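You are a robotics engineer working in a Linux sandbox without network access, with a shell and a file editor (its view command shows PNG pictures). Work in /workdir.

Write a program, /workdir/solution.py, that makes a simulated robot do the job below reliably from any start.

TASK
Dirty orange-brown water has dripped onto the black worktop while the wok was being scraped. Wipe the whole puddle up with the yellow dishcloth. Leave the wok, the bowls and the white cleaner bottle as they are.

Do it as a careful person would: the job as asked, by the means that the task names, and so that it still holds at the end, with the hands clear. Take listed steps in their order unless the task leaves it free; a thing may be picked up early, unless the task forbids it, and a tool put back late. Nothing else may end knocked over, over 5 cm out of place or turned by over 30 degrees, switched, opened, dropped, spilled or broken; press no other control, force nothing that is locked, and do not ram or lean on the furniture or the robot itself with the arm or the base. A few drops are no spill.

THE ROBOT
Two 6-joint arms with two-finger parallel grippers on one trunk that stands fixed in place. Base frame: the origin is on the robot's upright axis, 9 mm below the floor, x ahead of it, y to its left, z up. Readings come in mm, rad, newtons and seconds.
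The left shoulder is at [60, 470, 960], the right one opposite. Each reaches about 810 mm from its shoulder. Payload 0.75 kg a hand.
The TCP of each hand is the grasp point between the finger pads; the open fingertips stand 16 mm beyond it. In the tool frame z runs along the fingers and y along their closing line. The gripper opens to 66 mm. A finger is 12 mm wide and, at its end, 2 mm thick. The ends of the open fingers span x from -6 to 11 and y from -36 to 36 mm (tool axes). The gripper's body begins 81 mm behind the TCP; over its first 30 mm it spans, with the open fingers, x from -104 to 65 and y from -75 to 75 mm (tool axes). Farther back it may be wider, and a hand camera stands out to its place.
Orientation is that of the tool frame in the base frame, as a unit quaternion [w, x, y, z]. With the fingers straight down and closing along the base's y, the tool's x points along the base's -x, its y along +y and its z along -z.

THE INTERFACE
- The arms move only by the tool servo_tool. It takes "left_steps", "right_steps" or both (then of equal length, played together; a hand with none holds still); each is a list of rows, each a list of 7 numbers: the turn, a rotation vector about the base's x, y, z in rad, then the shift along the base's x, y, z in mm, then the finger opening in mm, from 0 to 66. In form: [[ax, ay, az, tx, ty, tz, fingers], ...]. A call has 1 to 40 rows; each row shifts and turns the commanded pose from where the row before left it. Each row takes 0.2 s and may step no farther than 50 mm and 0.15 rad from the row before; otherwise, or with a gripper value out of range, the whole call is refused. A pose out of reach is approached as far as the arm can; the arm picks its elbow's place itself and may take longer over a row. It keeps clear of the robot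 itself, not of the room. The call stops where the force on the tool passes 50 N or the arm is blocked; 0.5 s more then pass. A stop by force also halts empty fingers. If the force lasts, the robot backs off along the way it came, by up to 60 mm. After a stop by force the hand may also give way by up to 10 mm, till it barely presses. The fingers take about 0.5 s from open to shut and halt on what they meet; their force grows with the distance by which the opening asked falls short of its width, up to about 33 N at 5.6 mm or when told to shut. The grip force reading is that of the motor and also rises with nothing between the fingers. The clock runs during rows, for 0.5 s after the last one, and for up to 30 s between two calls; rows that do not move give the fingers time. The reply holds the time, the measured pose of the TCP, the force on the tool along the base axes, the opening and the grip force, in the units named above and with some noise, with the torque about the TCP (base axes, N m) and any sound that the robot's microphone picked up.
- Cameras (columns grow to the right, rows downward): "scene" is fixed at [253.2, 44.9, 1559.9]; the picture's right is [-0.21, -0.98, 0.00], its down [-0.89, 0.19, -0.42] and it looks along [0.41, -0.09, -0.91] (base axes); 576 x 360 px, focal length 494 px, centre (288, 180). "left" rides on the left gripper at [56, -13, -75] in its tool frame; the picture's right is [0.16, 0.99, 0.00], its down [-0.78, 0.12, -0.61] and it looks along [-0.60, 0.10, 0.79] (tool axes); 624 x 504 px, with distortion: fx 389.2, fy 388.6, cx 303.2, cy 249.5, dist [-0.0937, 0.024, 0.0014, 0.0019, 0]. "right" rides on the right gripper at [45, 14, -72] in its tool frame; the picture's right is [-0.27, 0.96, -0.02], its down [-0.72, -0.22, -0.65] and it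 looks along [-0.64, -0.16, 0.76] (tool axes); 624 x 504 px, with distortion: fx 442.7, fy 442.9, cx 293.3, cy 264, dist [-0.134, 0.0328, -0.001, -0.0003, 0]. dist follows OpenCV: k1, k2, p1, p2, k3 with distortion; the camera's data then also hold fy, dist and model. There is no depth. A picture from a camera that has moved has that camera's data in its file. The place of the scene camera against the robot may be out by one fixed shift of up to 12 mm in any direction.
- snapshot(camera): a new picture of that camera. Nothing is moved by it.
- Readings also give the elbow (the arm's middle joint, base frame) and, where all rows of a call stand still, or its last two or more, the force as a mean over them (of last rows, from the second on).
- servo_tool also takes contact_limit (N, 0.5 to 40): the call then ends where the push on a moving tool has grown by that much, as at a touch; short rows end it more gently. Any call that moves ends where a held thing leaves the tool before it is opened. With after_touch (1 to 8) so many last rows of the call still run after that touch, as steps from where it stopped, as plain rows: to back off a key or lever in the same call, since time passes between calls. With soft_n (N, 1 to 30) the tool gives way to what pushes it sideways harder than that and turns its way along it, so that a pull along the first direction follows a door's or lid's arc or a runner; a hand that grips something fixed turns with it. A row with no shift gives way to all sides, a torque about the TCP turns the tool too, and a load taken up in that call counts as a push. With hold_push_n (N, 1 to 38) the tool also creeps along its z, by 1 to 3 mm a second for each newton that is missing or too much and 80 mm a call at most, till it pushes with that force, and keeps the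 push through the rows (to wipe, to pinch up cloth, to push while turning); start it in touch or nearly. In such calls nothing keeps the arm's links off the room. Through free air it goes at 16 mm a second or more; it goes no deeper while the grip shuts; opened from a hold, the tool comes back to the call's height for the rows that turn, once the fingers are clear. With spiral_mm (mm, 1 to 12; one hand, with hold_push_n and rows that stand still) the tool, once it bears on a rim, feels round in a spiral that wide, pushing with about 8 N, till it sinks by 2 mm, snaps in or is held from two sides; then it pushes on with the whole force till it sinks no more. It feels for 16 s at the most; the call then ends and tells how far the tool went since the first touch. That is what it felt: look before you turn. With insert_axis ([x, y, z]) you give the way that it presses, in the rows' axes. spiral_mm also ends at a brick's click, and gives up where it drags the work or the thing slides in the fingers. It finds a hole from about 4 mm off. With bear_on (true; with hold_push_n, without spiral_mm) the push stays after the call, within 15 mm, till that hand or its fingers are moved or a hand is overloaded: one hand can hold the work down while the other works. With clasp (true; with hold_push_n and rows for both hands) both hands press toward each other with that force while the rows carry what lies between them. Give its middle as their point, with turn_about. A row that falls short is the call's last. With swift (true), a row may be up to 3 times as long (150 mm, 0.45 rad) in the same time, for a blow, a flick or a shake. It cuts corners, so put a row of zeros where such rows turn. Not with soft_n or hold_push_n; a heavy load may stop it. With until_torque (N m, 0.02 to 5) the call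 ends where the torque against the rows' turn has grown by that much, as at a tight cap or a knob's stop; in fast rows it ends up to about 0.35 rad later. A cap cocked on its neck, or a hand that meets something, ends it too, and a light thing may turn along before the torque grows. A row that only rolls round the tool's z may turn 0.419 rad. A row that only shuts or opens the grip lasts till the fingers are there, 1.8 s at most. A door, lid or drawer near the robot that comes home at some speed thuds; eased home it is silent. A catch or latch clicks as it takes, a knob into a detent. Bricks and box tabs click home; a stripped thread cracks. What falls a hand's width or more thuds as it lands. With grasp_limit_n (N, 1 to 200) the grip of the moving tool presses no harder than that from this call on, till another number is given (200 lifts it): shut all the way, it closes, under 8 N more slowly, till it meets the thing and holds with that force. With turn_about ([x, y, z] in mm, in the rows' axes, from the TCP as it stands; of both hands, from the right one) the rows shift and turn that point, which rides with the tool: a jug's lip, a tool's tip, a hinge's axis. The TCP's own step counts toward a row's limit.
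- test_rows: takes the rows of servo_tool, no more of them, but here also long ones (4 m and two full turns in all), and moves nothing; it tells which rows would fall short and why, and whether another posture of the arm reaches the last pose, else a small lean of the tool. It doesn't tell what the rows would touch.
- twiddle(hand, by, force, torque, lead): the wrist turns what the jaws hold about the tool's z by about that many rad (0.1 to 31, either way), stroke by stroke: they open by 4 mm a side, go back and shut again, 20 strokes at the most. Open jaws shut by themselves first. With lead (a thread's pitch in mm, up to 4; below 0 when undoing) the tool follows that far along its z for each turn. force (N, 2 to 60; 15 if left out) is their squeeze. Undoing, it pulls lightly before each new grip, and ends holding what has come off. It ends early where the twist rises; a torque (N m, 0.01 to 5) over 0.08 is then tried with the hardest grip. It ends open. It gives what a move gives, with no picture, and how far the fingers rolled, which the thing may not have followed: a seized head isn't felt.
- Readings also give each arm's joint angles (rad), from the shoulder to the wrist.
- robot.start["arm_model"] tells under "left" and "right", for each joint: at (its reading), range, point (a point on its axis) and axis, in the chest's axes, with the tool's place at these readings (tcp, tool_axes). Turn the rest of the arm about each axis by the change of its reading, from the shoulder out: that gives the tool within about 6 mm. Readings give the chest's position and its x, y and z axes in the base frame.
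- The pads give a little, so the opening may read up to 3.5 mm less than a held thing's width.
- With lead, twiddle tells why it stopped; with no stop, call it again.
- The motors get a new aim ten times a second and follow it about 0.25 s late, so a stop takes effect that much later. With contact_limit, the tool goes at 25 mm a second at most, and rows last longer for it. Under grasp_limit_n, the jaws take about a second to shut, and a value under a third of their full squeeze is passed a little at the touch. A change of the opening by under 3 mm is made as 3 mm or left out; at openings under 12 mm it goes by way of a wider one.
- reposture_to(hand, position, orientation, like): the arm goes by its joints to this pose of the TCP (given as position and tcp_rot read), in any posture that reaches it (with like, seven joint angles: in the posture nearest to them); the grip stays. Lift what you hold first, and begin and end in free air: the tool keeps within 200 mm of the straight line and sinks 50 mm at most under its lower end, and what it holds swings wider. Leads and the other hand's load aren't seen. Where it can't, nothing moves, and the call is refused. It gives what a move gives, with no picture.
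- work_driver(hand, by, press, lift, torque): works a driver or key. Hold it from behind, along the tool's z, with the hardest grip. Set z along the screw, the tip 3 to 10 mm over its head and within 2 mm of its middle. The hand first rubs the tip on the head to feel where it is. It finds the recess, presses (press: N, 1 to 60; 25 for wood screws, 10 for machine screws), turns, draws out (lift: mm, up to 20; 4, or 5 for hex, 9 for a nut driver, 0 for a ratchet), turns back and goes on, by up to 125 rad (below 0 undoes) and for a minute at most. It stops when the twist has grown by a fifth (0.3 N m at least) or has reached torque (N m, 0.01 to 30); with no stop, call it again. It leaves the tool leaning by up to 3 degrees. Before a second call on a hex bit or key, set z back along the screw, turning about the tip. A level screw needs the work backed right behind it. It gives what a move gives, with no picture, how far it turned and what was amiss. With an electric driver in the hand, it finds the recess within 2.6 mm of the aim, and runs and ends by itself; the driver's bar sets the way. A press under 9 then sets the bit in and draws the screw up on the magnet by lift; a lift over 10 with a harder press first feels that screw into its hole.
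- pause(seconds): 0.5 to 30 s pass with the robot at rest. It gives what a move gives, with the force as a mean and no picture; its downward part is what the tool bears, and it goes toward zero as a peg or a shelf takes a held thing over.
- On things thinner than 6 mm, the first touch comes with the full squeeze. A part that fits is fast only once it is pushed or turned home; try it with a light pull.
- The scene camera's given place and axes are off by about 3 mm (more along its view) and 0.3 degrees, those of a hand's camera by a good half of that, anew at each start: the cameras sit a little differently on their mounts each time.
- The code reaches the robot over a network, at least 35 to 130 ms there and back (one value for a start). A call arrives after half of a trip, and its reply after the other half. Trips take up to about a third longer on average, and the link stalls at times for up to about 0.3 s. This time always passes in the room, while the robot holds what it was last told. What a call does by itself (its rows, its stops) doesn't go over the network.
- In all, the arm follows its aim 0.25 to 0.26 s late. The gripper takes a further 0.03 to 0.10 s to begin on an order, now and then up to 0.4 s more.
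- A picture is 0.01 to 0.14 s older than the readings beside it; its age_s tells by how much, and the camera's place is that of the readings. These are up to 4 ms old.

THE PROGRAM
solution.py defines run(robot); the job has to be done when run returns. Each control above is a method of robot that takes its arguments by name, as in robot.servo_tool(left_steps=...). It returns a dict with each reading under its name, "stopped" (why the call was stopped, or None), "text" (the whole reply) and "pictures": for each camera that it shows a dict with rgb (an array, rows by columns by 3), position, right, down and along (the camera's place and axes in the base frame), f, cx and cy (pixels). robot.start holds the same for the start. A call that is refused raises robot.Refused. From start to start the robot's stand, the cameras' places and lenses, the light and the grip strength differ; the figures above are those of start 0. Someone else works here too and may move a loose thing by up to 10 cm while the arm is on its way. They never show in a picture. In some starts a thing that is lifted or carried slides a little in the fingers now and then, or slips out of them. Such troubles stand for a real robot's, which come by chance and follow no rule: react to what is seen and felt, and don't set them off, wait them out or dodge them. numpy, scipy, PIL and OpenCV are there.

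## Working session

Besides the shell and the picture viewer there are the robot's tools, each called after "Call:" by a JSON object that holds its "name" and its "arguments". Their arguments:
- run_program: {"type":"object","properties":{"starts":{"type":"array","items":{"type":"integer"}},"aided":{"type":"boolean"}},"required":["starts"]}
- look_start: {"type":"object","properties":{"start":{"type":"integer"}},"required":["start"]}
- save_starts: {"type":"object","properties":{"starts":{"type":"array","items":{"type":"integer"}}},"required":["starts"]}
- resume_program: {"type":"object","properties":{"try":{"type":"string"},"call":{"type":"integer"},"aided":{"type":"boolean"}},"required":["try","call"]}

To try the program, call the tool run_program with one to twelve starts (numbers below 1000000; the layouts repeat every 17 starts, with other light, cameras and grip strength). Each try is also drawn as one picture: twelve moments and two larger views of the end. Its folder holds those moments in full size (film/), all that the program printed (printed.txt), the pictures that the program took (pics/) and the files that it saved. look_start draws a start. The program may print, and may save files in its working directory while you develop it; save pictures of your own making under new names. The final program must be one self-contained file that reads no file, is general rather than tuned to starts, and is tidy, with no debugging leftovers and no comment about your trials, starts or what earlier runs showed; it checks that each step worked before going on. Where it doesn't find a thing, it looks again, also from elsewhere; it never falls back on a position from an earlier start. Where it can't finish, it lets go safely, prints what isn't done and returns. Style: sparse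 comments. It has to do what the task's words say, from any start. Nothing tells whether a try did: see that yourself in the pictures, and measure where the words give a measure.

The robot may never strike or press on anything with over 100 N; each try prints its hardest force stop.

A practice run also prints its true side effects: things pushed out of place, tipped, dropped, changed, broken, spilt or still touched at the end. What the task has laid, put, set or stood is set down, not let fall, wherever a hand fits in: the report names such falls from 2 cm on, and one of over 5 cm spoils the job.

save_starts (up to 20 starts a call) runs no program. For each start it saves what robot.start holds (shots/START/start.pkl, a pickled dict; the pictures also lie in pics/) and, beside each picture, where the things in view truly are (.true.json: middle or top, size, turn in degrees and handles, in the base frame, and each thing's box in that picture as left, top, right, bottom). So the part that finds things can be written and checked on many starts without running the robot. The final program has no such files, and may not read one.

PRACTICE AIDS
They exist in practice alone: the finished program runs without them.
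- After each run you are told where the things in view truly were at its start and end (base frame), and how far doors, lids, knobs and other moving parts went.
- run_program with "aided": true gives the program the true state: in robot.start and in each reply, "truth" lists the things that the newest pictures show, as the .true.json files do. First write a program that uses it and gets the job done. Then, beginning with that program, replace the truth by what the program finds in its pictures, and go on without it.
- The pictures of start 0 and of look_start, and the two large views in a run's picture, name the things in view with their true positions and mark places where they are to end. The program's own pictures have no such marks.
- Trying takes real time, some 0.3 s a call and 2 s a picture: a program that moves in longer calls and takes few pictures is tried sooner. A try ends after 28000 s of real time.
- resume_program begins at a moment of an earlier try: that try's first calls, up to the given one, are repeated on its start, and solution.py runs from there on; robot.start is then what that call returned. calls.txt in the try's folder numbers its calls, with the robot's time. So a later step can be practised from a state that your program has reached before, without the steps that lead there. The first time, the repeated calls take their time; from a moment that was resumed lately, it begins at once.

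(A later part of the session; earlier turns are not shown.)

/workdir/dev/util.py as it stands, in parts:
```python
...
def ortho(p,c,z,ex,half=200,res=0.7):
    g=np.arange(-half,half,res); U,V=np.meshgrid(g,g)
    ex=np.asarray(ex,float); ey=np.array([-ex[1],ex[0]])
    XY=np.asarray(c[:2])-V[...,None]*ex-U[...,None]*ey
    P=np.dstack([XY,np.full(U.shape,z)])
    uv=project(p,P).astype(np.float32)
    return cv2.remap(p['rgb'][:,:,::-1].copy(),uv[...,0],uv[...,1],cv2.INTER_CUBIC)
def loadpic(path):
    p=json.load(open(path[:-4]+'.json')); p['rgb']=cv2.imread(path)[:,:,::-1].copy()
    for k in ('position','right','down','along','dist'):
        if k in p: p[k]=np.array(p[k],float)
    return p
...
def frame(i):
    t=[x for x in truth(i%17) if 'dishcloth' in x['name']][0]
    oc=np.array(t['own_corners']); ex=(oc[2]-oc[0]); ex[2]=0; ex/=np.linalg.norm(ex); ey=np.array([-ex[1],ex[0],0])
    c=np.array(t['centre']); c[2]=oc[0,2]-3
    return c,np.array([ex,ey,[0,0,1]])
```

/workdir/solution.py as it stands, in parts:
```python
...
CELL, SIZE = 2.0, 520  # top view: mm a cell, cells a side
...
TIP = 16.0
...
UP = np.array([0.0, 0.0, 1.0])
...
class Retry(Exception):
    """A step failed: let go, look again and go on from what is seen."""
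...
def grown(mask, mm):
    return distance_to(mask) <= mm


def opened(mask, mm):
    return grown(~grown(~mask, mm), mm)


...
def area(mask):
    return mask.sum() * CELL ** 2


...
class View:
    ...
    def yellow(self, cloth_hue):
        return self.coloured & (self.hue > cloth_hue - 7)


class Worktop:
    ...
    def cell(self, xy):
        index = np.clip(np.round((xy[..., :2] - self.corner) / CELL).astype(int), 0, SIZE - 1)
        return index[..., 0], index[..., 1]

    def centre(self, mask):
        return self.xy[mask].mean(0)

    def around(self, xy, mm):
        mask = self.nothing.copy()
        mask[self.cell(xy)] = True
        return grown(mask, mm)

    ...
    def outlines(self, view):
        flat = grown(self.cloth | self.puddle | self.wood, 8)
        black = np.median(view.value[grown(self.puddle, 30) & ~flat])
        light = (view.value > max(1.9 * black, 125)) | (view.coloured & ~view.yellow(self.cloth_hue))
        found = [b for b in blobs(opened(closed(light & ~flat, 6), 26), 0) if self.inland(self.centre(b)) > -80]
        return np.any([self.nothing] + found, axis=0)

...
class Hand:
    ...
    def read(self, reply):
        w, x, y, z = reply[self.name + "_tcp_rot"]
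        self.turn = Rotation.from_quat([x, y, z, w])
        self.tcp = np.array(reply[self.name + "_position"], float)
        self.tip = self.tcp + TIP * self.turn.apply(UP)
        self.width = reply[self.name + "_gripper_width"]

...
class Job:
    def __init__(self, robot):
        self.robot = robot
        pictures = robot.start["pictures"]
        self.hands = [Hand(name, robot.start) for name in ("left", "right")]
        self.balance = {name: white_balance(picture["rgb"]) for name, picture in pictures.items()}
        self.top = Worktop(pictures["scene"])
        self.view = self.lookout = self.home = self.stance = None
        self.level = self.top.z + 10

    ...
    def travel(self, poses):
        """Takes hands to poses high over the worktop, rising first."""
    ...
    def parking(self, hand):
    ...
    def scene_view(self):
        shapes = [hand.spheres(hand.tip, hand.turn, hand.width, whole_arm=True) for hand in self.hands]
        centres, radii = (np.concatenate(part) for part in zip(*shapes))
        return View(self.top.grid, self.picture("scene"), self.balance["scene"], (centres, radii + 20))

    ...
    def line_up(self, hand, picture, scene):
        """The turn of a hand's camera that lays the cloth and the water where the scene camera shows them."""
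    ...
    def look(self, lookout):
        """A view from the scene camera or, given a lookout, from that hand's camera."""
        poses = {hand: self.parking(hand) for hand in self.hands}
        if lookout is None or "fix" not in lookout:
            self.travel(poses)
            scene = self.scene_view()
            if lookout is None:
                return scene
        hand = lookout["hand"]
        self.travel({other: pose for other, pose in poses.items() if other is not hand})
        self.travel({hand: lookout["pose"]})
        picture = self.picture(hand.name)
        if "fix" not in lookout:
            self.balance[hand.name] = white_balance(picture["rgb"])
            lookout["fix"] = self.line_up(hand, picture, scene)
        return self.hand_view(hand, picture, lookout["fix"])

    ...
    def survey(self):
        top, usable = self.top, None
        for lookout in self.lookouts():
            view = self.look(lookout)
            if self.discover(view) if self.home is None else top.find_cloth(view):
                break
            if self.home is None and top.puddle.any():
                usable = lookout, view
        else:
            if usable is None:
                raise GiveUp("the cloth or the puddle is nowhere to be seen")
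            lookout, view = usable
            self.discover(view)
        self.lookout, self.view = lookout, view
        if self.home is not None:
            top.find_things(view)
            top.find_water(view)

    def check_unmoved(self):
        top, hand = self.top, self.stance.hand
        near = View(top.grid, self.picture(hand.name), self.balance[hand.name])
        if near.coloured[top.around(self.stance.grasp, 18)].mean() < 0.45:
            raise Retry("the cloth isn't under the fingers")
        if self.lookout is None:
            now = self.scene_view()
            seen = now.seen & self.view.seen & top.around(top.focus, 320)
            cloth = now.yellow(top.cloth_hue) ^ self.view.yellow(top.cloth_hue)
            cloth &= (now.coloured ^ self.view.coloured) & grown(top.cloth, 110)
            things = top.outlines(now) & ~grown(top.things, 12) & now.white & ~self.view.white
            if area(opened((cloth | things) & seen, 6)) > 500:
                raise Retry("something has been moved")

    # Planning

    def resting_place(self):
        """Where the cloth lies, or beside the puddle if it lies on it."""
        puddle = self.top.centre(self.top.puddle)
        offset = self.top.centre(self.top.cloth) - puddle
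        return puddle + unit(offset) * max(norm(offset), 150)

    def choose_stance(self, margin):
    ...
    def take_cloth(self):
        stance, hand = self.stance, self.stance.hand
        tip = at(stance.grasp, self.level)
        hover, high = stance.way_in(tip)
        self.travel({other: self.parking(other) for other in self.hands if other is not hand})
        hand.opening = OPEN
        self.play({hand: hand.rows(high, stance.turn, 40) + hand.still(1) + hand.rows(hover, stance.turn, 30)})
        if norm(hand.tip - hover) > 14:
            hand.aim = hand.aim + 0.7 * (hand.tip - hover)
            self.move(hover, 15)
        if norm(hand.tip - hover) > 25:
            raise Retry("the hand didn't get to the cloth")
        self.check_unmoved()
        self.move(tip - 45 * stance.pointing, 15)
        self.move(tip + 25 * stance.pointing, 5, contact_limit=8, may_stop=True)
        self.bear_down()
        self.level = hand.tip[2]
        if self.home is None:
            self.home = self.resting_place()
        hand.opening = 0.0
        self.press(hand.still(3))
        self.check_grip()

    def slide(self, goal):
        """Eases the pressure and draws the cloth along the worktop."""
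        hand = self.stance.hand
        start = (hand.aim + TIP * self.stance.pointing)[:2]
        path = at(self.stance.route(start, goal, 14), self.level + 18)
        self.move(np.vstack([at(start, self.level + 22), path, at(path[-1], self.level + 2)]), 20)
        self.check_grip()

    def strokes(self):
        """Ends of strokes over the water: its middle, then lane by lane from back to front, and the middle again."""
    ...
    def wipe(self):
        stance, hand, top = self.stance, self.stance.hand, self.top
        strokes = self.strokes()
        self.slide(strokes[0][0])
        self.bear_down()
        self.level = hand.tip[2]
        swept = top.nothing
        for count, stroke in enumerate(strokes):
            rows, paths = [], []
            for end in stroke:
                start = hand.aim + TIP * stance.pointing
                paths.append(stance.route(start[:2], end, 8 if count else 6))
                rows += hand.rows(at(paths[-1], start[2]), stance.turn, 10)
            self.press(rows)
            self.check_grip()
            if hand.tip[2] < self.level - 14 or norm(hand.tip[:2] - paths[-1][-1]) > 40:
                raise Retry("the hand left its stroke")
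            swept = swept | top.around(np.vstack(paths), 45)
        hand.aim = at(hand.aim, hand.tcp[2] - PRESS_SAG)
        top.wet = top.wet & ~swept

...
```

View /workdir/runs/011_start8/film.png

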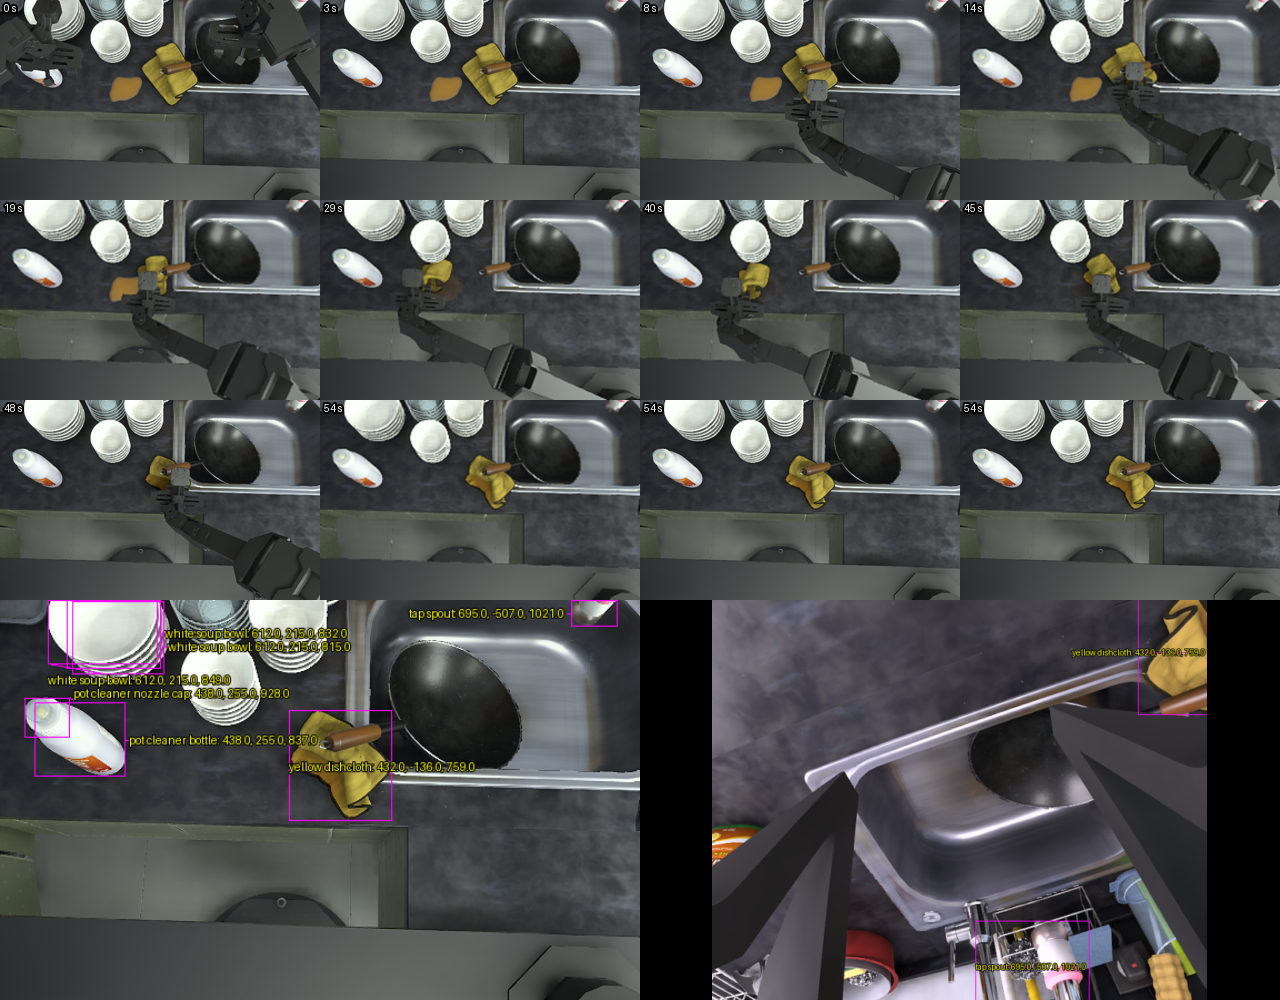

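View /workdir/runs/011_start4/film.png

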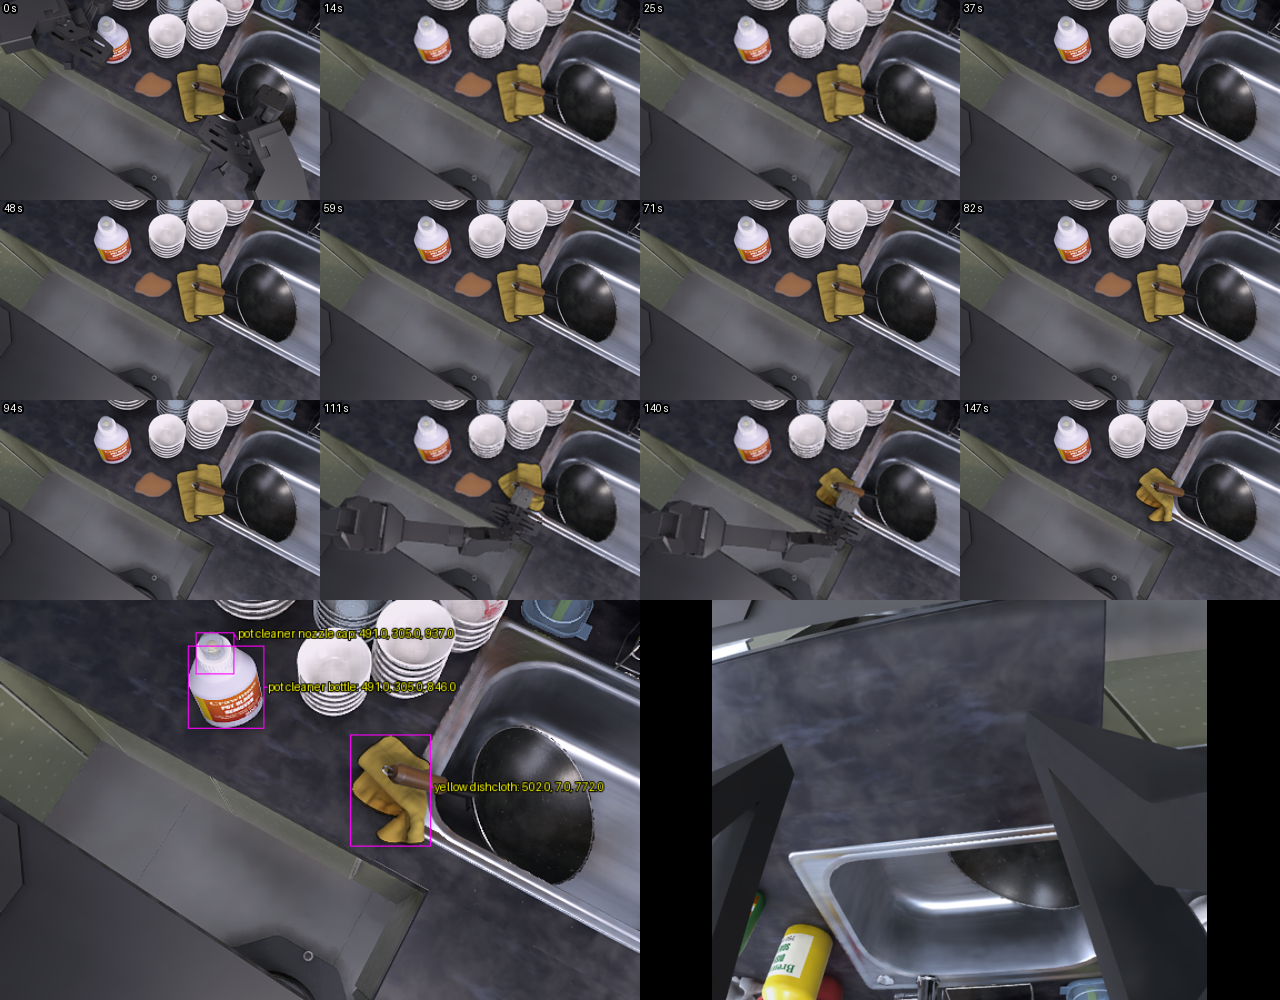

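```bash
cd /workdir && cat runs/011_start8/calls.txt; ls runs/011_start8/pics runs/011_start8/film; cat runs/011_start4/calls.txt | cut -c1-160; ls runs/011_start4/pics
```

```text
1 3.0 s servo_tool
2 3.1 s snapshot
3 7.4 s servo_tool
4 7.5 s snapshot
5 7.7 s snapshot
6 8.9 s servo_tool
7 12.4 s servo_tool
8 13.8 s servo_tool
9 16.4 s servo_tool
10 19.2 s servo_tool
11 20.6 s servo_tool
12 22.1 s servo_tool
13 23.5 s servo_tool
14 29.3 s servo_tool
15 34.1 s servo_tool
16 40.0 s servo_tool
17 45.2 s servo_tool
18 48.0 s servo_tool
19 48.1 s snapshot
20 51.8 s servo_tool
21 54.3 s servo_tool
22 54.4 s snapshot
runs/011_start8/film:
00_0s.png
01_3s.png
02_8s.png
03_14s.png
04_19s.png
05_29s.png
06_40s.png
07_45s.png
08_48s.png
09_54s.png
10_54s.png
11_54s.png

runs/011_start8/pics:
000_left.json
000_left.png
000_right.json
000_right.png
000_scene.json
000_scene.png
002_scene.json
002_scene.png
004_right.json
004_right.png
005_scene.json
005_scene.png
024_scene.json
024_scene.png
028_scene.json
028_scene.png
1 2.8 s servo_tool
2 2.9 s snapshot
3 8.0 s servo_tool
4 8.2 s snapshot
5 10.8 s servo_tool
6 14.0 s servo_tool
7 14.1 s snapshot
8 19.3 s servo_tool
9 19.4 s snapshot
10 22.1 s servo_tool
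11 25.3 s servo_tool
12 25.4 s snapshot
13 30.6 s servo_tool
14 30.7 s snapshot
15 33.3 s servo_tool
16 36.6 s servo_tool
17 36.7 s snapshot
18 41.9 s servo_tool
19 42.0 s snapshot
20 44.6 s servo_tool
21 48.1 s servo_tool
22 48.2 s snapshot
23 53.4 s servo_tool
24 53.5 s snapshot
25 56.1 s servo_tool
26 59.4 s servo_tool
27 59.5 s snapshot
28 64.7 s servo_tool
29 64.8 s snapshot
30 67.4 s servo_tool
31 70.7 s servo_tool
32 70.8 s snapshot
33 76.0 s servo_tool
34 76.1 s snapshot
35 78.8 s servo_tool
36 82.2 s servo_tool
37 82.3 s snapshot
38 87.5 s servo_tool
39 87.6 s snapshot
40 90.3 s servo_tool
41 93.5 s servo_tool
42 93.6 s snapshot
43 98.8 s servo_tool
44 98.9 s snapshot
45 99.1 s snapshot
46 100.3 s servo_tool
47 103.8 s servo_tool
48 105.2 s servo_tool
49 111.2 s servo_tool
50 113.8 s servo_tool
51 115.3 s servo_tool
52 121.1 s servo_tool
53 126.1 s servo_tool
54 131.8 s servo_tool
55 136.8 s servo_tool
56 139.6 s servo_tool
57 139.7 s snapshot
58 143.6 s servo_tool
59 146.9 s servo_tool
60 147.0 s snapshot
000_left.json
000_left.png
000_right.json
000_right.png
000_scene.json
000_scene.png
002_scene.json
002_scene.png
005_left.json
005_left.png
009_scene.json
009_scene.png
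012_left.json
012_left.png
016_scene.json
016_scene.png
019_left.json
019_left.png
023_scene.json
023_scene.png
026_left.json
026_left.png
030_scene.json
030_scene.png
033_left.json
033_left.png
037_scene.json
037_scene.png
040_left.json
040_left.png
044_scene.json
044_scene.png
047_left.json
047_left.png
051_scene.json
051_scene.png
054_left.json
054_left.png
058_scene.json
058_scene.png
061_left.json
061_left.png
062_scene.json
062_scene.png
079_scene.json
079_scene.png
082_scene.json
082_scene.png
```

```bash
cd /workdir && cat dev/util.py | head -80; python3 -c "
import cv2,numpy as np
a=[cv2.imread(p) for p in ['runs/011_start4/pics/005_left.png','runs/011_start4/pics/061_left.png','runs/011_start8/pics/004_right.png']]
b=cv2.resize(cv2.imread('runs/011_start4/pics/062_scene.png'),(624,390)); b=np.vstack([b,np.zeros((114,624,3),np.uint8)])
cv2.imwrite('dev/sheet.png',np.vstack([np.hstack(a[:2]),np.hstack([a[2],b])]))
"; cat runs/011_start4/pics/005_left.json
```

```text
import pickle,numpy as np,cv2,json
def load(i): return pickle.load(open(f'/workdir/shots/{i}/start.pkl','rb'))
def truth(i):
    out=[]
    for c in ('scene','left','right'):
        out+=json.load(open(f'/workdir/shots/{i}/pics/000_{c}.true.json'))['things']
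    return out
def project(p,P):
    P=np.asarray(P,float)-np.asarray(p['position'])
    z=P@np.asarray(p['along']); x=P@np.asarray(p['right'])/z; y=P@np.asarray(p['down'])/z
    if 'dist' in p:
        k1,k2,p1,p2,k3=p['dist']; r=x*x+y*y; g=1+k1*r+k2*r*r+k3*r**3
        x,y=x*g+2*p1*x*y+p2*(r+2*x*x),y*g+p1*(r+2*y*y)+2*p2*x*y
    return np.stack([p['cx']+p['f']*x,p['cy']+p.get('fy',p['f'])*y],-1)
def ray(p,uv):
    uv=np.asarray(uv,float).reshape(-1,1,2)
    K=np.array([[p['f'],0,p['cx']],[0,p.get('fy',p['f']),p['cy']],[0,0,1]])
    n=cv2.undistortPoints(uv,K,np.asarray(p.get('dist',np.zeros(5)),float)).reshape(-1,2)
    d=n[:,:1]*np.asarray(p['right'])+n[:,1:]*np.asarray(p['down'])+np.asarray(p['along'])
    return d/np.linalg.norm(d,axis=1,keepdims=True)
def ortho(p,c,z,ex,half=200,res=0.7):
    g=np.arange(-half,half,res); U,V=np.meshgrid(g,g)
    ex=np.asarray(ex,float); ey=np.array([-ex[1],ex[0]])
    XY=np.asarray(c[:2])-V[...,None]*ex-U[...,None]*ey
    P=np.dstack([XY,np.full(U.shape,z)])
    uv=project(p,P).astype(np.float32)
    return cv2.remap(p['rgb'][:,:,::-1].copy(),uv[...,0],uv[...,1],cv2.INTER_CUBIC)
def loadpic(path):
    p=json.load(open(path[:-4]+'.json')); p['rgb']=cv2.imread(path)[:,:,::-1].copy()
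    for k in ('position','right','down','along','dist'):
        if k in p: p[k]=np.array(p[k],float)
    return p
import os
STARTS=sorted(int(x) for x in os.listdir('/workdir/shots'))
np.set_printoptions(suppress=True,precision=1,linewidth=200)
def frame(i):
    t=[x for x in truth(i%17) if 'dishcloth' in x['name']][0]
    oc=np.array(t['own_corners']); ex=(oc[2]-oc[0]); ex[2]=0; ex/=np.linalg.norm(ex); ey=np.array([-ex[1],ex[0],0])
    c=np.array(t['centre']); c[2]=oc[0,2]-3
    return c,np.array([ex,ey,[0,0,1]])
{"position": [327.7, -28.3, 856.6], "right": [-0.2911, 0.9505, -0.108], "down": [0.2184, 0.1759, 0.9599], "along": [0.9314, 0.2559, -0.2588], "f": 433.8, "cx": 303.0, "cy": 248.6, "fy": 434.6, "dist": [-0.1311, 0.0234, 0.0018, -0.0004, 0], "model": "radial", "age_s": 0.115}
```

View /workdir/dev/sheet.png

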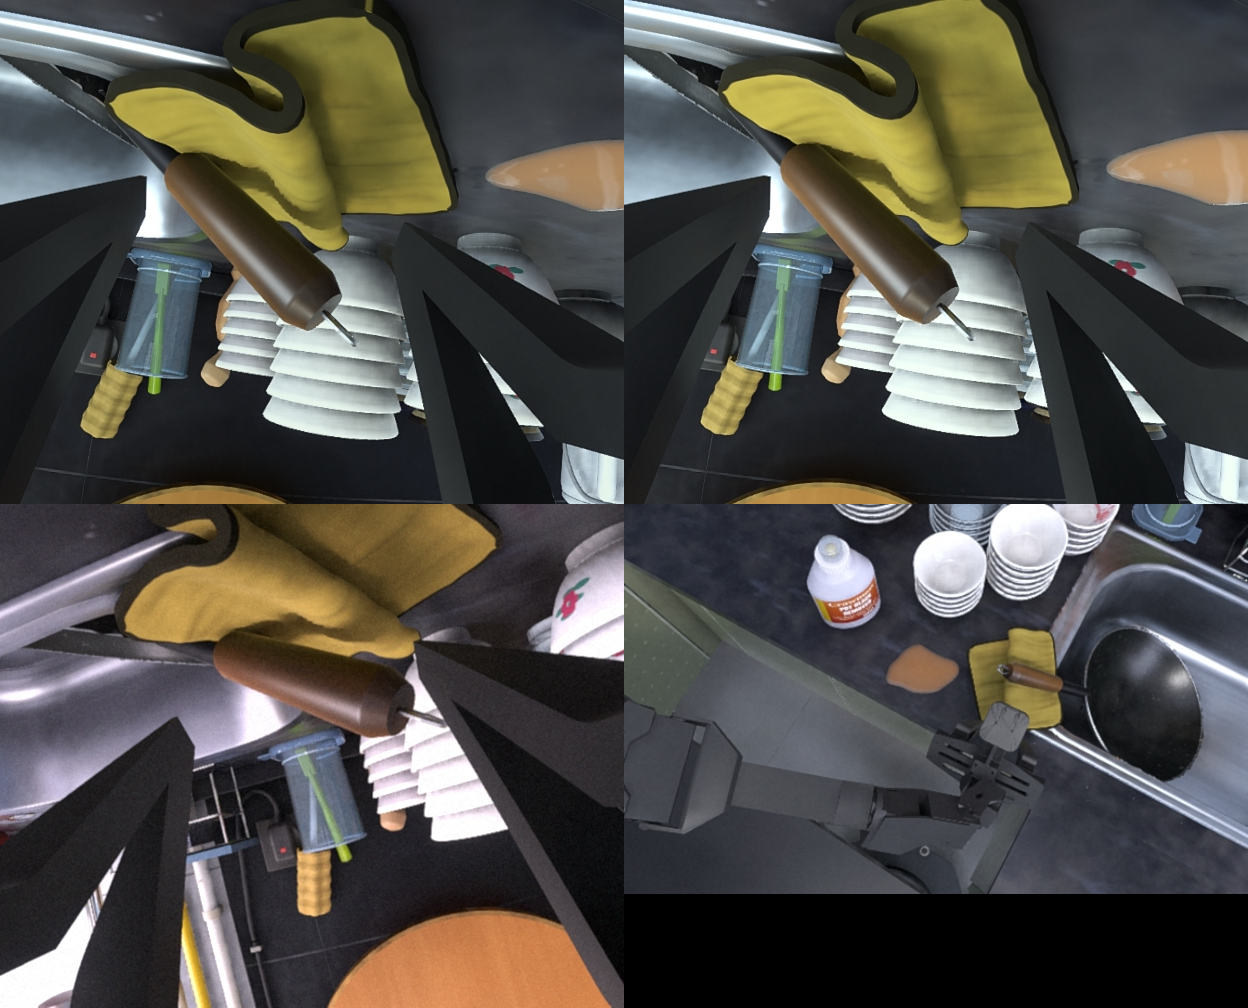

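```bash
cd /workdir && cat > dev/ends.py <<'EOF'
"""first survey picture and last scene picture of each run, orthorectified round the puddle"""
import sys,glob,re,os
sys.path.insert(0,'/workdir/dev')
from util import *
tiles=[]
runs=[]
for a in sys.argv[1:]:
    runs+=sorted(glob.glob(f'/workdir/runs/{a}*'),key=lambda r:int(r.split('start')[1]))
for r in runs:
    k=int(r.split('start')[1])
    pics=sorted(glob.glob(r+'/pics/*_scene.png'))
    c,R=frame(k)
    mid=c+R[0]*-20+R[1]*90
    row=[]
    for p in (pics[min(1,len(pics)-1)],pics[-1]):
        im=ortho(loadpic(p),mid,c[2],R[0][:2],half=200,res=1.0)[60:-60]
        row.append(im)
    row[1]=(255*(row[1]/255.)**0.75).astype(np.uint8)
    row[0]=cv2.resize(row[0],None,fx=.5,fy=.5); row[0]=np.vstack([row[0],np.zeros_like(row[0])])
    t=np.hstack(row); cv2.putText(t,os.path.basename(r),(4,170),0,.55,(255,255,255),1)
    tiles.append(t)
n=3 if len(tiles)>4 else 2
while len(tiles)%n: tiles.append(np.zeros_like(tiles[0]))
cv2.imwrite('/workdir/dev/sheet.png',np.vstack([np.hstack(tiles[i:i+n]) for i in range(0,len(tiles),n)]))
EOF
python3 dev/ends.py 011
```

```text
(no output)
```

View /workdir/dev/sheet.png

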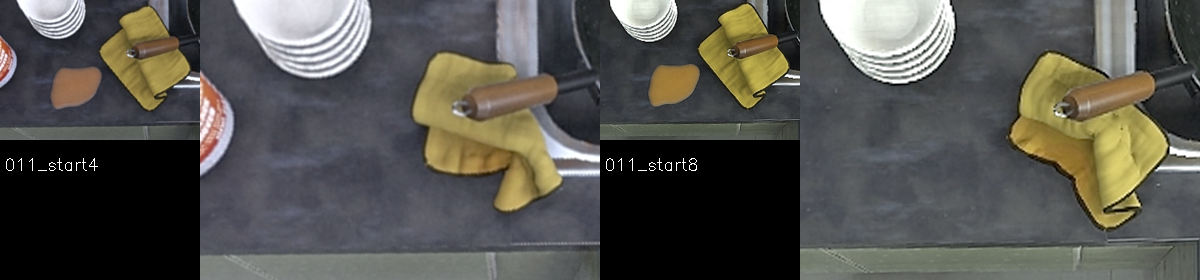

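```bash
cd /workdir && cp solution.py dev/master.py && python3 - <<'EOF'
s=open('/workdir/dev/master.py').read()
old=s[s.index("    def check_unmoved(self):"):s.index("    # Planning")]
new='''    def check_unmoved(self, cloth_too):
        top, before, now = self.top, self.scene, self.scene_view()
        changed = top.outlines(now) & ~grown(top.outlines(before), 12) & now.white & ~before.white
        if cloth_too:
            changed |= ((now.yellow(top.cloth_hue) ^ before.yellow(top.cloth_hue))
                        & (now.coloured ^ before.coloured) & grown(top.cloth, 110))
        if area(opened(changed & now.seen & before.seen & top.around(top.focus, 320), 6)) > 500:
            raise Retry("something has been moved")

'''
s=s.replace(old,new)
s=s.replace("        self.check_unmoved()\n","        self.check_unmoved(cloth_too=True)\n")
s=s.replace('''        poses = {hand: self.parking(hand) for hand in self.hands}
        if lookout is None or "fix" not in lookout:
            self.travel(poses)
            scene = self.scene_view()
            if lookout is None:
                return scene
        hand = lookout["hand"]
        self.travel({other: pose for other, pose in poses.items() if other is not hand})
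        self.travel({hand: lookout["pose"]})
''','''        self.travel({hand: self.parking(hand) for hand in self.hands})
        self.scene = self.scene_view()
        if lookout is None:
            return self.scene
        hand = lookout["hand"]
        self.travel({hand: lookout["pose"]})
''')
s=s.replace('self.line_up(hand, picture, scene)','self.line_up(hand, picture, self.scene)')
s=s.replace("self.view = self.lookout = self.home","self.scene = self.lookout = self.home")
s=s.replace("        self.lookout, self.view = lookout, view\n","        self.lookout = lookout\n")
s=s.replace('''        self.slide(strokes[0][0])
''','''        self.check_unmoved(cloth_too=False)
        self.slide(strokes[0][0])
''')
open('/workdir/dev/master.py','w').write(s)
EOF
cat > dev/hook.py <<'EOF'


# ---- development hook
_run = run
_n = [0]


def _draw(job, view, tag):
    top = job.top
    im = np.clip(view.rgb, 0, 255).astype(np.uint8)[:, :, ::-1].copy()
    im[~view.seen] = im[~view.seen] // 2 + np.array([40, 0, 0], np.uint8)
    im = cv2.resize(im, None, fx=2, fy=2, interpolation=cv2.INTER_CUBIC)
    for m, c in ((top.cloth, (0, 255, 0)), (top.puddle, (255, 120, 0)), (top.wet, (0, 0, 255)), (top.wood, (255, 0, 255)), (top.room == 0, (255, 255, 0))):
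        m = cv2.resize(m.astype(np.uint8), None, fx=2, fy=2, interpolation=cv2.INTER_NEAREST)
        cv2.drawContours(im, cv2.findContours(m, cv2.RETR_LIST, cv2.CHAIN_APPROX_NONE)[0], -1, c, 1)
    if job.stance is not None and job.stance.grasp is not None:
        i, j = top.cell(job.stance.grasp)
        cv2.circle(im, (int(2 * j), int(2 * i)), 4, (0, 0, 255), -1)
    i, j = (int(2 * v) for v in top.cell(top.focus))
    i, j = np.clip([i, j], 260, 2 * SIZE - 260)
    _n[0] += 1
    cv2.imwrite(f"top_{_n[0]:02d}_{tag}.png", im[i - 260:i + 260, j - 260:j + 260][::-1, ::-1])


def _wrap(cls, name, after):
    inner = getattr(cls, name)

    def outer(self, *a, **k):
        out = inner(self, *a, **k)
        after(self, out, *a)
        return out
    setattr(cls, name, outer)


_log = []
_job = []


def _say(*a):
    _log.append(" ".join(str(x) for x in a))


_wrap(Job, "__init__", lambda j, o, *a: _job.append(j))
_wrap(Job, "discover", lambda j, o, v: (_say("discover", o, "cloth", area(j.top.cloth), "puddle", area(j.top.puddle)), _draw(j, v, "discover")))
_wrap(Worktop, "find_water", lambda t, o, v: (_say("water", area(t.wet), "cloth", area(t.cloth), t.centre(t.cloth).round(), "home", _job[0].home.round()), _draw(_job[0], v, "water")))
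_wrap(Job, "choose_stance", lambda j, s, *a: _say("stance", s.hand.name, s.pointing.round(2), "grasp", s.grasp.round(), "short", round(s.short), "cost", round(s.cost)))
_wrap(Job, "line_up", lambda j, f, *a: _say("fix", np.degrees(f.as_rotvec()).round(1)))


class _Spy:
    def __init__(self, robot):
        self.r, self.start, self.Refused, self.snapshot = robot, robot.start, robot.Refused, robot.snapshot

    def servo_tool(self, **k):
        import inspect
        r = self.r.servo_tool(**k)
        who = "/".join(f.function for f in inspect.stack(0)[2:5])
        for h in _job[0].hands:
            if h.name + "_steps" in k:
                w, x, y, z = r[h.name + "_tcp_rot"]
                t = Rotation.from_quat([x, y, z, w])
                p = np.array(r[h.name + "_position"])
                _say(f"{r['time']:6.1f} {who:34s} {h.name[0]} n={len(k[h.name + '_steps']):2d} tip", (p + TIP * t.apply(UP)).round(), "err", (p - h.aim).round(), "rot", np.degrees((t * h.aim_turn.inv()).as_rotvec()).round(), "F", np.round(r[h.name + "_force"]), "w", r[h.name + "_gripper_width"], r["stopped"] or "")
        return r


def run(robot):
    try:
        _run(_Spy(robot))
    finally:
        open("log.txt", "w").write("\n".join(_log) + "\n")
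EOF
cat dev/master.py dev/hook.py > solution.py; grep -n "self.view" dev/master.py
```

```text
(no output)
```

Call:
{"name": "run_program", "arguments": {"starts": [0,5,9,23,33,75,88,7]}}

```text
start 0: the program ran to its end; ended at 174 s after 80 calls; force stops 0; side effects: none; picture: runs/012_start0/film.png
truly, at the start (base frame, mm): yellow dishcloth middle [634.0, -82.0, 769.0], its own corners [[530.0, -76.0, 762.0], [600.0, -170.0, 765.0], [739.0, -104.0, 765.0], [662.0, 8.0, 762.0]], 73% lying open; pot cleaner nozzle cap middle [667.0, 281.0, 938.0], turned -134.0 degrees; pot cleaner bottle middle [667.0, 281.0, 847.0], turned -134.0 degrees; rose-pattern rice bowl middle [732.0, 72.0, 855.0], turned 53.0 degrees; rose-pattern rice bowl middle [732.0, 72.0, 838.0], turned 173.0 degrees; rose-pattern rice bowl middle [732.0, 72.0, 821.0], turned -97.0 degrees; rose-pattern rice bowl middle [732.0, 72.0, 804.0], turned 173.0 degrees; rose-pattern rice bowl middle [732.0, 72.0, 787.0], turned 143.0 degrees
truly, at the end (base frame, mm): yellow dishcloth middle [606.0, -85.0, 770.0], its own corners [[519.0, -106.0, 762.0], [601.0, -167.0, 766.0], [693.0, -42.0, 762.0], [591.0, -26.0, 762.0]], 50% lying open; pot cleaner nozzle cap middle [667.0, 281.0, 938.0], turned -134.0 degrees
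truly, parts that move: right pan cupboard door turns from 0 (shut) to 88 (open) degrees: 0 at the start, 0 to 0 on the way, 0 at the end
The puddle is wiped up.

start 5: the program ran to its end; ended at 66 s after 30 calls; force stops 0; side effects: none; picture: runs/012_start5/film.png
truly, at the start (base frame, mm): yellow dishcloth middle [533.0, -787.0, 768.0], its own corners [[461.0, -712.0, 761.0], [449.0, -828.0, 764.0], [596.0, -875.0, 765.0], [616.0, -740.0, 761.0]], 73% lying open
truly, at the end (base frame, mm): yellow dishcloth middle [543.0, -751.0, 768.0], its own corners [[469.0, -809.0, 766.0], [493.0, -813.0, 774.0], [634.0, -752.0, 768.0], [594.0, -741.0, 761.0]], 47% lying open
Starting over: the hand didn't get to the cloth
The puddle is wiped up.

start 9: the program ran to its end; ended at 185 s after 90 calls; force stops 0; side effects: none; picture: runs/012_start9/film.png
truly, at the start (base frame, mm): yellow dishcloth middle [519.0, 423.0, 768.0], its own corners [[446.0, 349.0, 762.0], [563.0, 340.0, 765.0], [605.0, 488.0, 765.0], [470.0, 504.0, 762.0]], 73% lying open; pot cleaner nozzle cap middle [251.0, 618.0, 938.0], turned -13.0 degrees; rose-pattern rice bowl middle [451.0, 600.0, 855.0], turned 106.0 degrees; pot cleaner bottle middle [251.0, 618.0, 847.0], turned -13.0 degrees; rose-pattern rice bowl middle [451.0, 600.0, 838.0], turned -134.0 degrees; rose-pattern rice bowl middle [451.0, 600.0, 821.0], turned -44.0 degrees; rose-pattern rice bowl middle [451.0, 600.0, 804.0], turned -134.0 degrees; rose-pattern rice bowl middle [451.0, 600.0, 787.0], turned -164.0 degrees; plain rice bowl middle [583.0, 590.0, 881.0], turned 72.0 degrees; plain rice bowl middle [583.0, 590.0, 863.0], turned -78.0 degrees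; plain rice bowl middle [583.0, 590.0, 844.0], turned 72.0 degrees; plain rice bowl middle [583.0, 590.0, 826.0], turned 132.0 degrees; glass bowl middle [537.0, 710.0, 855.0], turned 102.0 degrees; plain rice bowl middle [583.0, 590.0, 807.0], turned 132.0 degrees; glass bowl middle [537.0, 710.0, 838.0], turned -138.0 degrees; plain rice bowl middle [583.0, 590.0, 789.0], turned 102.0 degrees
truly, at the end (base frame, mm): yellow dishcloth middle [511.0, 402.0, 771.0], its own corners [[553.0, 326.0, 777.0], [501.0, 329.0, 762.0], [539.0, 443.0, 762.0], [451.0, 388.0, 762.0]], 40% lying open; pot cleaner nozzle cap middle [251.0, 618.0, 938.0], turned -13.0 degrees
truly, parts that move: left sink cupboard door turns from 0 (shut) to 88 (open) degrees: 0 at the start, 0 to 0 on the way, 0 at the end; right pan cupboard door turns from 0 (shut) to 88 (open) degrees: 16.7 at the start, 16.7 to 16.7 on the way, 16.7 at the end
Starting over: the hand didn't get to the cloth
Starting over: stopped in row 2 (left hand): the arm was blocked; the commanded pose is now the measured one
The puddle is wiped up.

start 23: the program ran to its end; ended at 52 s after 22 calls; force stops 0; side effects: none; picture: runs/012_start23/film.png
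truly, at the start (base frame, mm): yellow dishcloth middle [410.0, -130.0, 762.0], its own corners [[306.0, -133.0, 755.0], [384.0, -220.0, 758.0], [517.0, -142.0, 758.0], [430.0, -37.0, 755.0]], 73% lying open; pot cleaner nozzle cap middle [363.0, 231.0, 931.0], turned -143.0 degrees; pot cleaner bottle middle [363.0, 231.0, 840.0], turned -143.0 degrees; rose-pattern rice bowl middle [485.0, 27.0, 848.0], turned 48.0 degrees; rose-pattern rice bowl middle [485.0, 27.0, 831.0], turned 168.0 degrees; tap spout middle [636.0, -508.0, 1024.0], turned to 0.0 degrees (shut 0.0, open 45.0); rose-pattern rice bowl middle [485.0, 27.0, 814.0], turned -102.0 degrees; rose-pattern rice bowl middle [485.0, 27.0, 797.0], turned 168.0 degrees; plain rice bowl middle [572.0, -53.0, 875.0], turned 28.0 degrees; rose-pattern rice bowl middle [485.0, 27.0, 780.0], turned 138.0 degrees; plain rice bowl middle [572.0, -53.0, 856.0], turned -122.0 degrees; plain rice bowl middle [572.0, -53.0, 838.0], turned 28.0 degrees; plain rice bowl middle [572.0, -53.0, 819.0], turned 88.0 degrees; black wok middle [477.0, -267.0, 699.0], turned 117.0 degrees; plain rice bowl middle [572.0, -53.0, 801.0], turned 88.0 degrees; white soup bowl middle [564.0, 249.0, 852.0], turned 80.0 degrees
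truly, at the end (base frame, mm): yellow dishcloth middle [384.0, -133.0, 764.0], its own corners [[297.0, -178.0, 755.0], [356.0, -138.0, 758.0], [482.0, -89.0, 755.0], [362.0, -56.0, 755.0]], 51% lying open; pot cleaner nozzle cap middle [363.0, 231.0, 931.0], turned -143.0 degrees; pot cleaner bottle middle [363.0, 231.0, 840.0], turned -143.0 degrees; tap spout middle [636.0, -508.0, 1024.0], turned to 0.0 degrees (shut 0.0, open 45.0); white soup bowl middle [564.0, 249.0, 852.0], turned 80.0 degrees; white soup bowl middle [564.0, 249.0, 835.0], turned -160.0 degrees; white soup bowl middle [564.0, 249.0, 818.0], turned -70.0 degrees; dish soap pump middle [583.0, -736.0, 958.0], slid to -0.0 (shut 0.0, open 13.0); white soup bowl middle [564.0, 249.0, 801.0], turned -160.0 degrees; white soup bowl middle [564.0, 249.0, 784.0], turned 170.0 degrees; white serving bowl middle [565.0, 662.0, 871.0], turned -92.0 degrees; white serving bowl middle [565.0, 662.0, 853.0], turned -92.0 degrees; spray bottle middle [380.0, -836.0, 887.0], turned -130.0 degrees
truly, parts that move: tap spout turns from 0 (shut) to 45 (open) degrees: 0 at the start, 0 to 0 on the way, 0 at the end; dish soap pump slides from 0 (shut) to 13 (open) mm: -0 at the start, -0 to -0 on the way, -0 at the end
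The puddle is wiped up.

start 33: the program ran to its end; ended at 60 s after 26 calls; force stops 0; side effects: none; picture: runs/012_start33/film.png
truly, at the start (base frame, mm): yellow dishcloth middle [486.0, -39.0, 766.0], its own corners [[382.0, -46.0, 759.0], [463.0, -130.0, 762.0], [593.0, -48.0, 762.0], [503.0, 54.0, 759.0]], 73% lying open; pot cleaner nozzle cap middle [440.0, 327.0, 935.0], turned -111.0 degrees; pot cleaner bottle middle [440.0, 327.0, 844.0], turned -111.0 degrees; rose-pattern rice bowl middle [553.0, 122.0, 852.0], turned 64.0 degrees; rose-pattern rice bowl middle [553.0, 122.0, 835.0], turned -176.0 degrees; rose-pattern rice bowl middle [553.0, 122.0, 818.0], turned -86.0 degrees; rose-pattern rice bowl middle [553.0, 122.0, 801.0], turned -176.0 degrees; rose-pattern rice bowl middle [553.0, 122.0, 784.0], turned 154.0 degrees; plain rice bowl middle [645.0, 43.0, 879.0], turned 30.0 degrees; plain rice bowl middle [645.0, 43.0, 860.0], turned -120.0 degrees; plain rice bowl middle [645.0, 43.0, 842.0], turned 30.0 degrees; plain rice bowl middle [645.0, 43.0, 823.0], turned 90.0 degrees; black wok middle [557.0, -174.0, 703.0], turned 119.0 degrees; plain rice bowl middle [645.0, 43.0, 805.0], turned 90.0 degrees; plain rice bowl middle [645.0, 43.0, 786.0], turned 60.0 degrees; white soup bowl middle [636.0, 347.0, 856.0], turned 6.0 degrees
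truly, at the end (base frame, mm): yellow dishcloth middle [480.0, -22.0, 768.0], its own corners [[417.0, -4.0, 759.0], [408.0, -31.0, 759.0], [529.0, -44.0, 762.0], [545.0, 53.0, 759.0]], 43% lying open; pot cleaner nozzle cap middle [440.0, 327.0, 935.0], turned -111.0 degrees; pot cleaner bottle middle [440.0, 327.0, 844.0], turned -111.0 degrees; white soup bowl middle [636.0, 347.0, 856.0], turned 6.0 degrees; white soup bowl middle [636.0, 347.0, 839.0], turned 126.0 degrees; white soup bowl middle [636.0, 347.0, 822.0], turned -144.0 degrees
truly, parts that move: spray bottle trigger turns from 0 (shut) to 20 (open) degrees: -0 at the start, -0 to -0 on the way, -0 at the end
The puddle is wiped up.

start 75: the program ran to its end; ended at 64 s after 28 calls; force stops 0; side effects: none; picture: runs/012_start75/film.png
truly, at the start (base frame, mm): yellow dishcloth middle [465.0, -29.0, 759.0], its own corners [[362.0, -43.0, 752.0], [448.0, -122.0, 755.0], [573.0, -31.0, 755.0], [476.0, 65.0, 752.0]], 73% lying open; pot cleaner nozzle cap middle [389.0, 305.0, 928.0], turned -73.0 degrees; pot cleaner bottle middle [389.0, 305.0, 837.0], turned -73.0 degrees; rose-pattern rice bowl middle [533.0, 140.0, 845.0], turned 64.0 degrees; rose-pattern rice bowl middle [533.0, 140.0, 828.0], turned -176.0 degrees; rose-pattern rice bowl middle [533.0, 140.0, 811.0], turned -86.0 degrees; rose-pattern rice bowl middle [533.0, 140.0, 794.0], turned -176.0 degrees; rose-pattern rice bowl middle [533.0, 140.0, 777.0], turned 154.0 degrees; plain rice bowl middle [619.0, 62.0, 871.0], turned 34.0 degrees; plain rice bowl middle [619.0, 62.0, 853.0], turned -116.0 degrees; plain rice bowl middle [619.0, 62.0, 834.0], turned 34.0 degrees; plain rice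 bowl middle [619.0, 62.0, 816.0], turned 94.0 degrees; plain rice bowl middle [619.0, 62.0, 798.0], turned 94.0 degrees; white soup bowl middle [574.0, 350.0, 849.0], turned 83.0 degrees; plain rice bowl middle [619.0, 62.0, 779.0], turned 64.0 degrees; white soup bowl middle [574.0, 350.0, 832.0], turned -157.0 degrees
truly, at the end (base frame, mm): yellow dishcloth middle [430.0, -20.0, 762.0], its own corners [[360.0, -34.0, 759.0], [442.0, -43.0, 755.0], [517.0, 16.0, 752.0], [387.0, 43.0, 752.0]], 48% lying open; pot cleaner nozzle cap middle [389.0, 305.0, 928.0], turned -73.0 degrees; pot cleaner bottle middle [389.0, 305.0, 837.0], turned -73.0 degrees; white soup bowl middle [574.0, 350.0, 849.0], turned 83.0 degrees; white soup bowl middle [574.0, 350.0, 832.0], turned -157.0 degrees; white soup bowl middle [574.0, 350.0, 815.0], turned -67.0 degrees; white soup bowl middle [574.0, 350.0, 798.0], turned -157.0 degrees; rose-pattern rice bowl middle [533.0, 140.0, 845.0], turned 64.0 degrees; white soup bowl middle [574.0, 350.0, 781.0], turned 173.0 degrees; rose-pattern rice bowl middle [533.0, 140.0, 828.0], turned -176.0 degrees
truly, parts that move: right pan cupboard door turns from 0 (shut) to 88 (open) degrees: 0 at the start, 0 to 0 on the way, 0 at the end
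The puddle is wiped up.

start 88: the program ran to its end; ended at 61 s after 26 calls; force stops 0; side effects: none; picture: runs/012_start88/film.png
truly, at the start (base frame, mm): yellow dishcloth middle [473.0, -52.0, 763.0], its own corners [[369.0, -60.0, 756.0], [452.0, -143.0, 759.0], [581.0, -60.0, 760.0], [489.0, 41.0, 756.0]], 73% lying open; pot cleaner nozzle cap middle [489.0, 349.0, 932.0], turned -120.0 degrees; rose-pattern rice bowl middle [550.0, 114.0, 849.0], turned 61.0 degrees; rose-pattern rice bowl middle [550.0, 114.0, 832.0], turned -179.0 degrees; rose-pattern rice bowl middle [550.0, 114.0, 815.0], turned -89.0 degrees; rose-pattern rice bowl middle [550.0, 114.0, 798.0], turned -179.0 degrees; pot cleaner bottle middle [489.0, 349.0, 841.0], turned -120.0 degrees; rose-pattern rice bowl middle [550.0, 113.0, 781.0], turned 151.0 degrees; plain rice bowl middle [632.0, 31.0, 876.0], turned 31.0 degrees; plain rice bowl middle [632.0, 31.0, 857.0], turned -119.0 degrees; plain rice bowl middle [632.0, 31.0, 839.0], turned 31.0 degrees; white soup bowl middle [617.0, 289.0, 853.0], turned 40.0 degrees; plain rice bowl middle [632.0, 31.0, 820.0], turned 91.0 degrees; white soup bowl middle [617.0, 289.0, 836.0], turned 160.0 degrees; plain rice bowl middle [632.0, 31.0, 802.0], turned 91.0 degrees; black wok middle [546.0, -186.0, 700.0], turned 119.0 degrees
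truly, at the end (base frame, mm): yellow dishcloth middle [453.0, -53.0, 771.0], its own corners [[378.0, -48.0, 766.0], [428.0, -92.0, 763.0], [524.0, -49.0, 757.0], [415.0, 13.0, 756.0]], 43% lying open; pot cleaner nozzle cap middle [489.0, 349.0, 932.0], turned -120.0 degrees; pot cleaner bottle middle [489.0, 349.0, 841.0], turned -120.0 degrees; white soup bowl middle [617.0, 289.0, 853.0], turned 40.0 degrees; white soup bowl middle [617.0, 289.0, 836.0], turned 160.0 degrees
truly, parts that move: tap spout turns from 0 (shut) to 45 (open) degrees: 0 at the start, 0 to 0 on the way, 0 at the end
The puddle is wiped up.

start 7: the program ran to its end; ended at 200 s after 92 calls; force stops 1, the hardest at 50 N; side effects: none; picture: runs/012_start7/film.png
truly, at the start (base frame, mm): yellow dishcloth middle [465.0, -29.0, 759.0], its own corners [[362.0, -43.0, 752.0], [448.0, -122.0, 755.0], [573.0, -31.0, 755.0], [476.0, 65.0, 752.0]], 73% lying open; pot cleaner nozzle cap middle [389.0, 305.0, 928.0], turned -73.0 degrees; pot cleaner bottle middle [389.0, 305.0, 837.0], turned -73.0 degrees; white soup bowl middle [574.0, 350.0, 849.0], turned 83.0 degrees; white soup bowl middle [574.0, 350.0, 832.0], turned -157.0 degrees; rose-pattern rice bowl middle [533.0, 140.0, 845.0], turned 64.0 degrees; white soup bowl middle [574.0, 350.0, 815.0], turned -67.0 degrees; rose-pattern rice bowl middle [533.0, 140.0, 828.0], turned -176.0 degrees; white soup bowl middle [574.0, 350.0, 798.0], turned -157.0 degrees; rose-pattern rice bowl middle [533.0, 140.0, 811.0], turned -86.0 degrees; white soup bowl middle [574.0, 350.0, 781.0], turned 173.0 degrees; rose-pattern rice bowl middle [533.0, 140.0, 794.0], turned -176.0 degrees; rose-pattern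 rice bowl middle [533.0, 140.0, 777.0], turned 154.0 degrees; glass bowl middle [657.0, 185.0, 845.0], turned 64.0 degrees; glass bowl middle [657.0, 185.0, 828.0], turned -176.0 degrees; glass bowl middle [657.0, 185.0, 811.0], turned -86.0 degrees
truly, at the end (base frame, mm): yellow dishcloth middle [437.0, -40.0, 764.0], its own corners [[382.0, -91.0, 767.0], [429.0, -54.0, 769.0], [528.0, -12.0, 752.0], [400.0, 39.0, 752.0]], 47% lying open; pot cleaner nozzle cap middle [389.0, 305.0, 928.0], turned -73.0 degrees; pot cleaner bottle middle [389.0, 305.0, 837.0], turned -73.0 degrees; white soup bowl middle [574.0, 350.0, 849.0], turned 83.0 degrees; white soup bowl middle [574.0, 350.0, 832.0], turned -157.0 degrees; white soup bowl middle [574.0, 350.0, 815.0], turned -67.0 degrees; white soup bowl middle [574.0, 350.0, 798.0], turned -157.0 degrees; white soup bowl middle [574.0, 350.0, 781.0], turned 173.0 degrees
truly, parts that move: right pan cupboard door turns from 0 (shut) to 88 (open) degrees: 0 at the start, 0 to 0 on the way, 0 at the end
Starting over: stopped in row 6 (left hand): the force on the tool passed its limit at 50 N (the readings are from after the stop); the commanded pose is now the measured one
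The puddle is wiped up.
```

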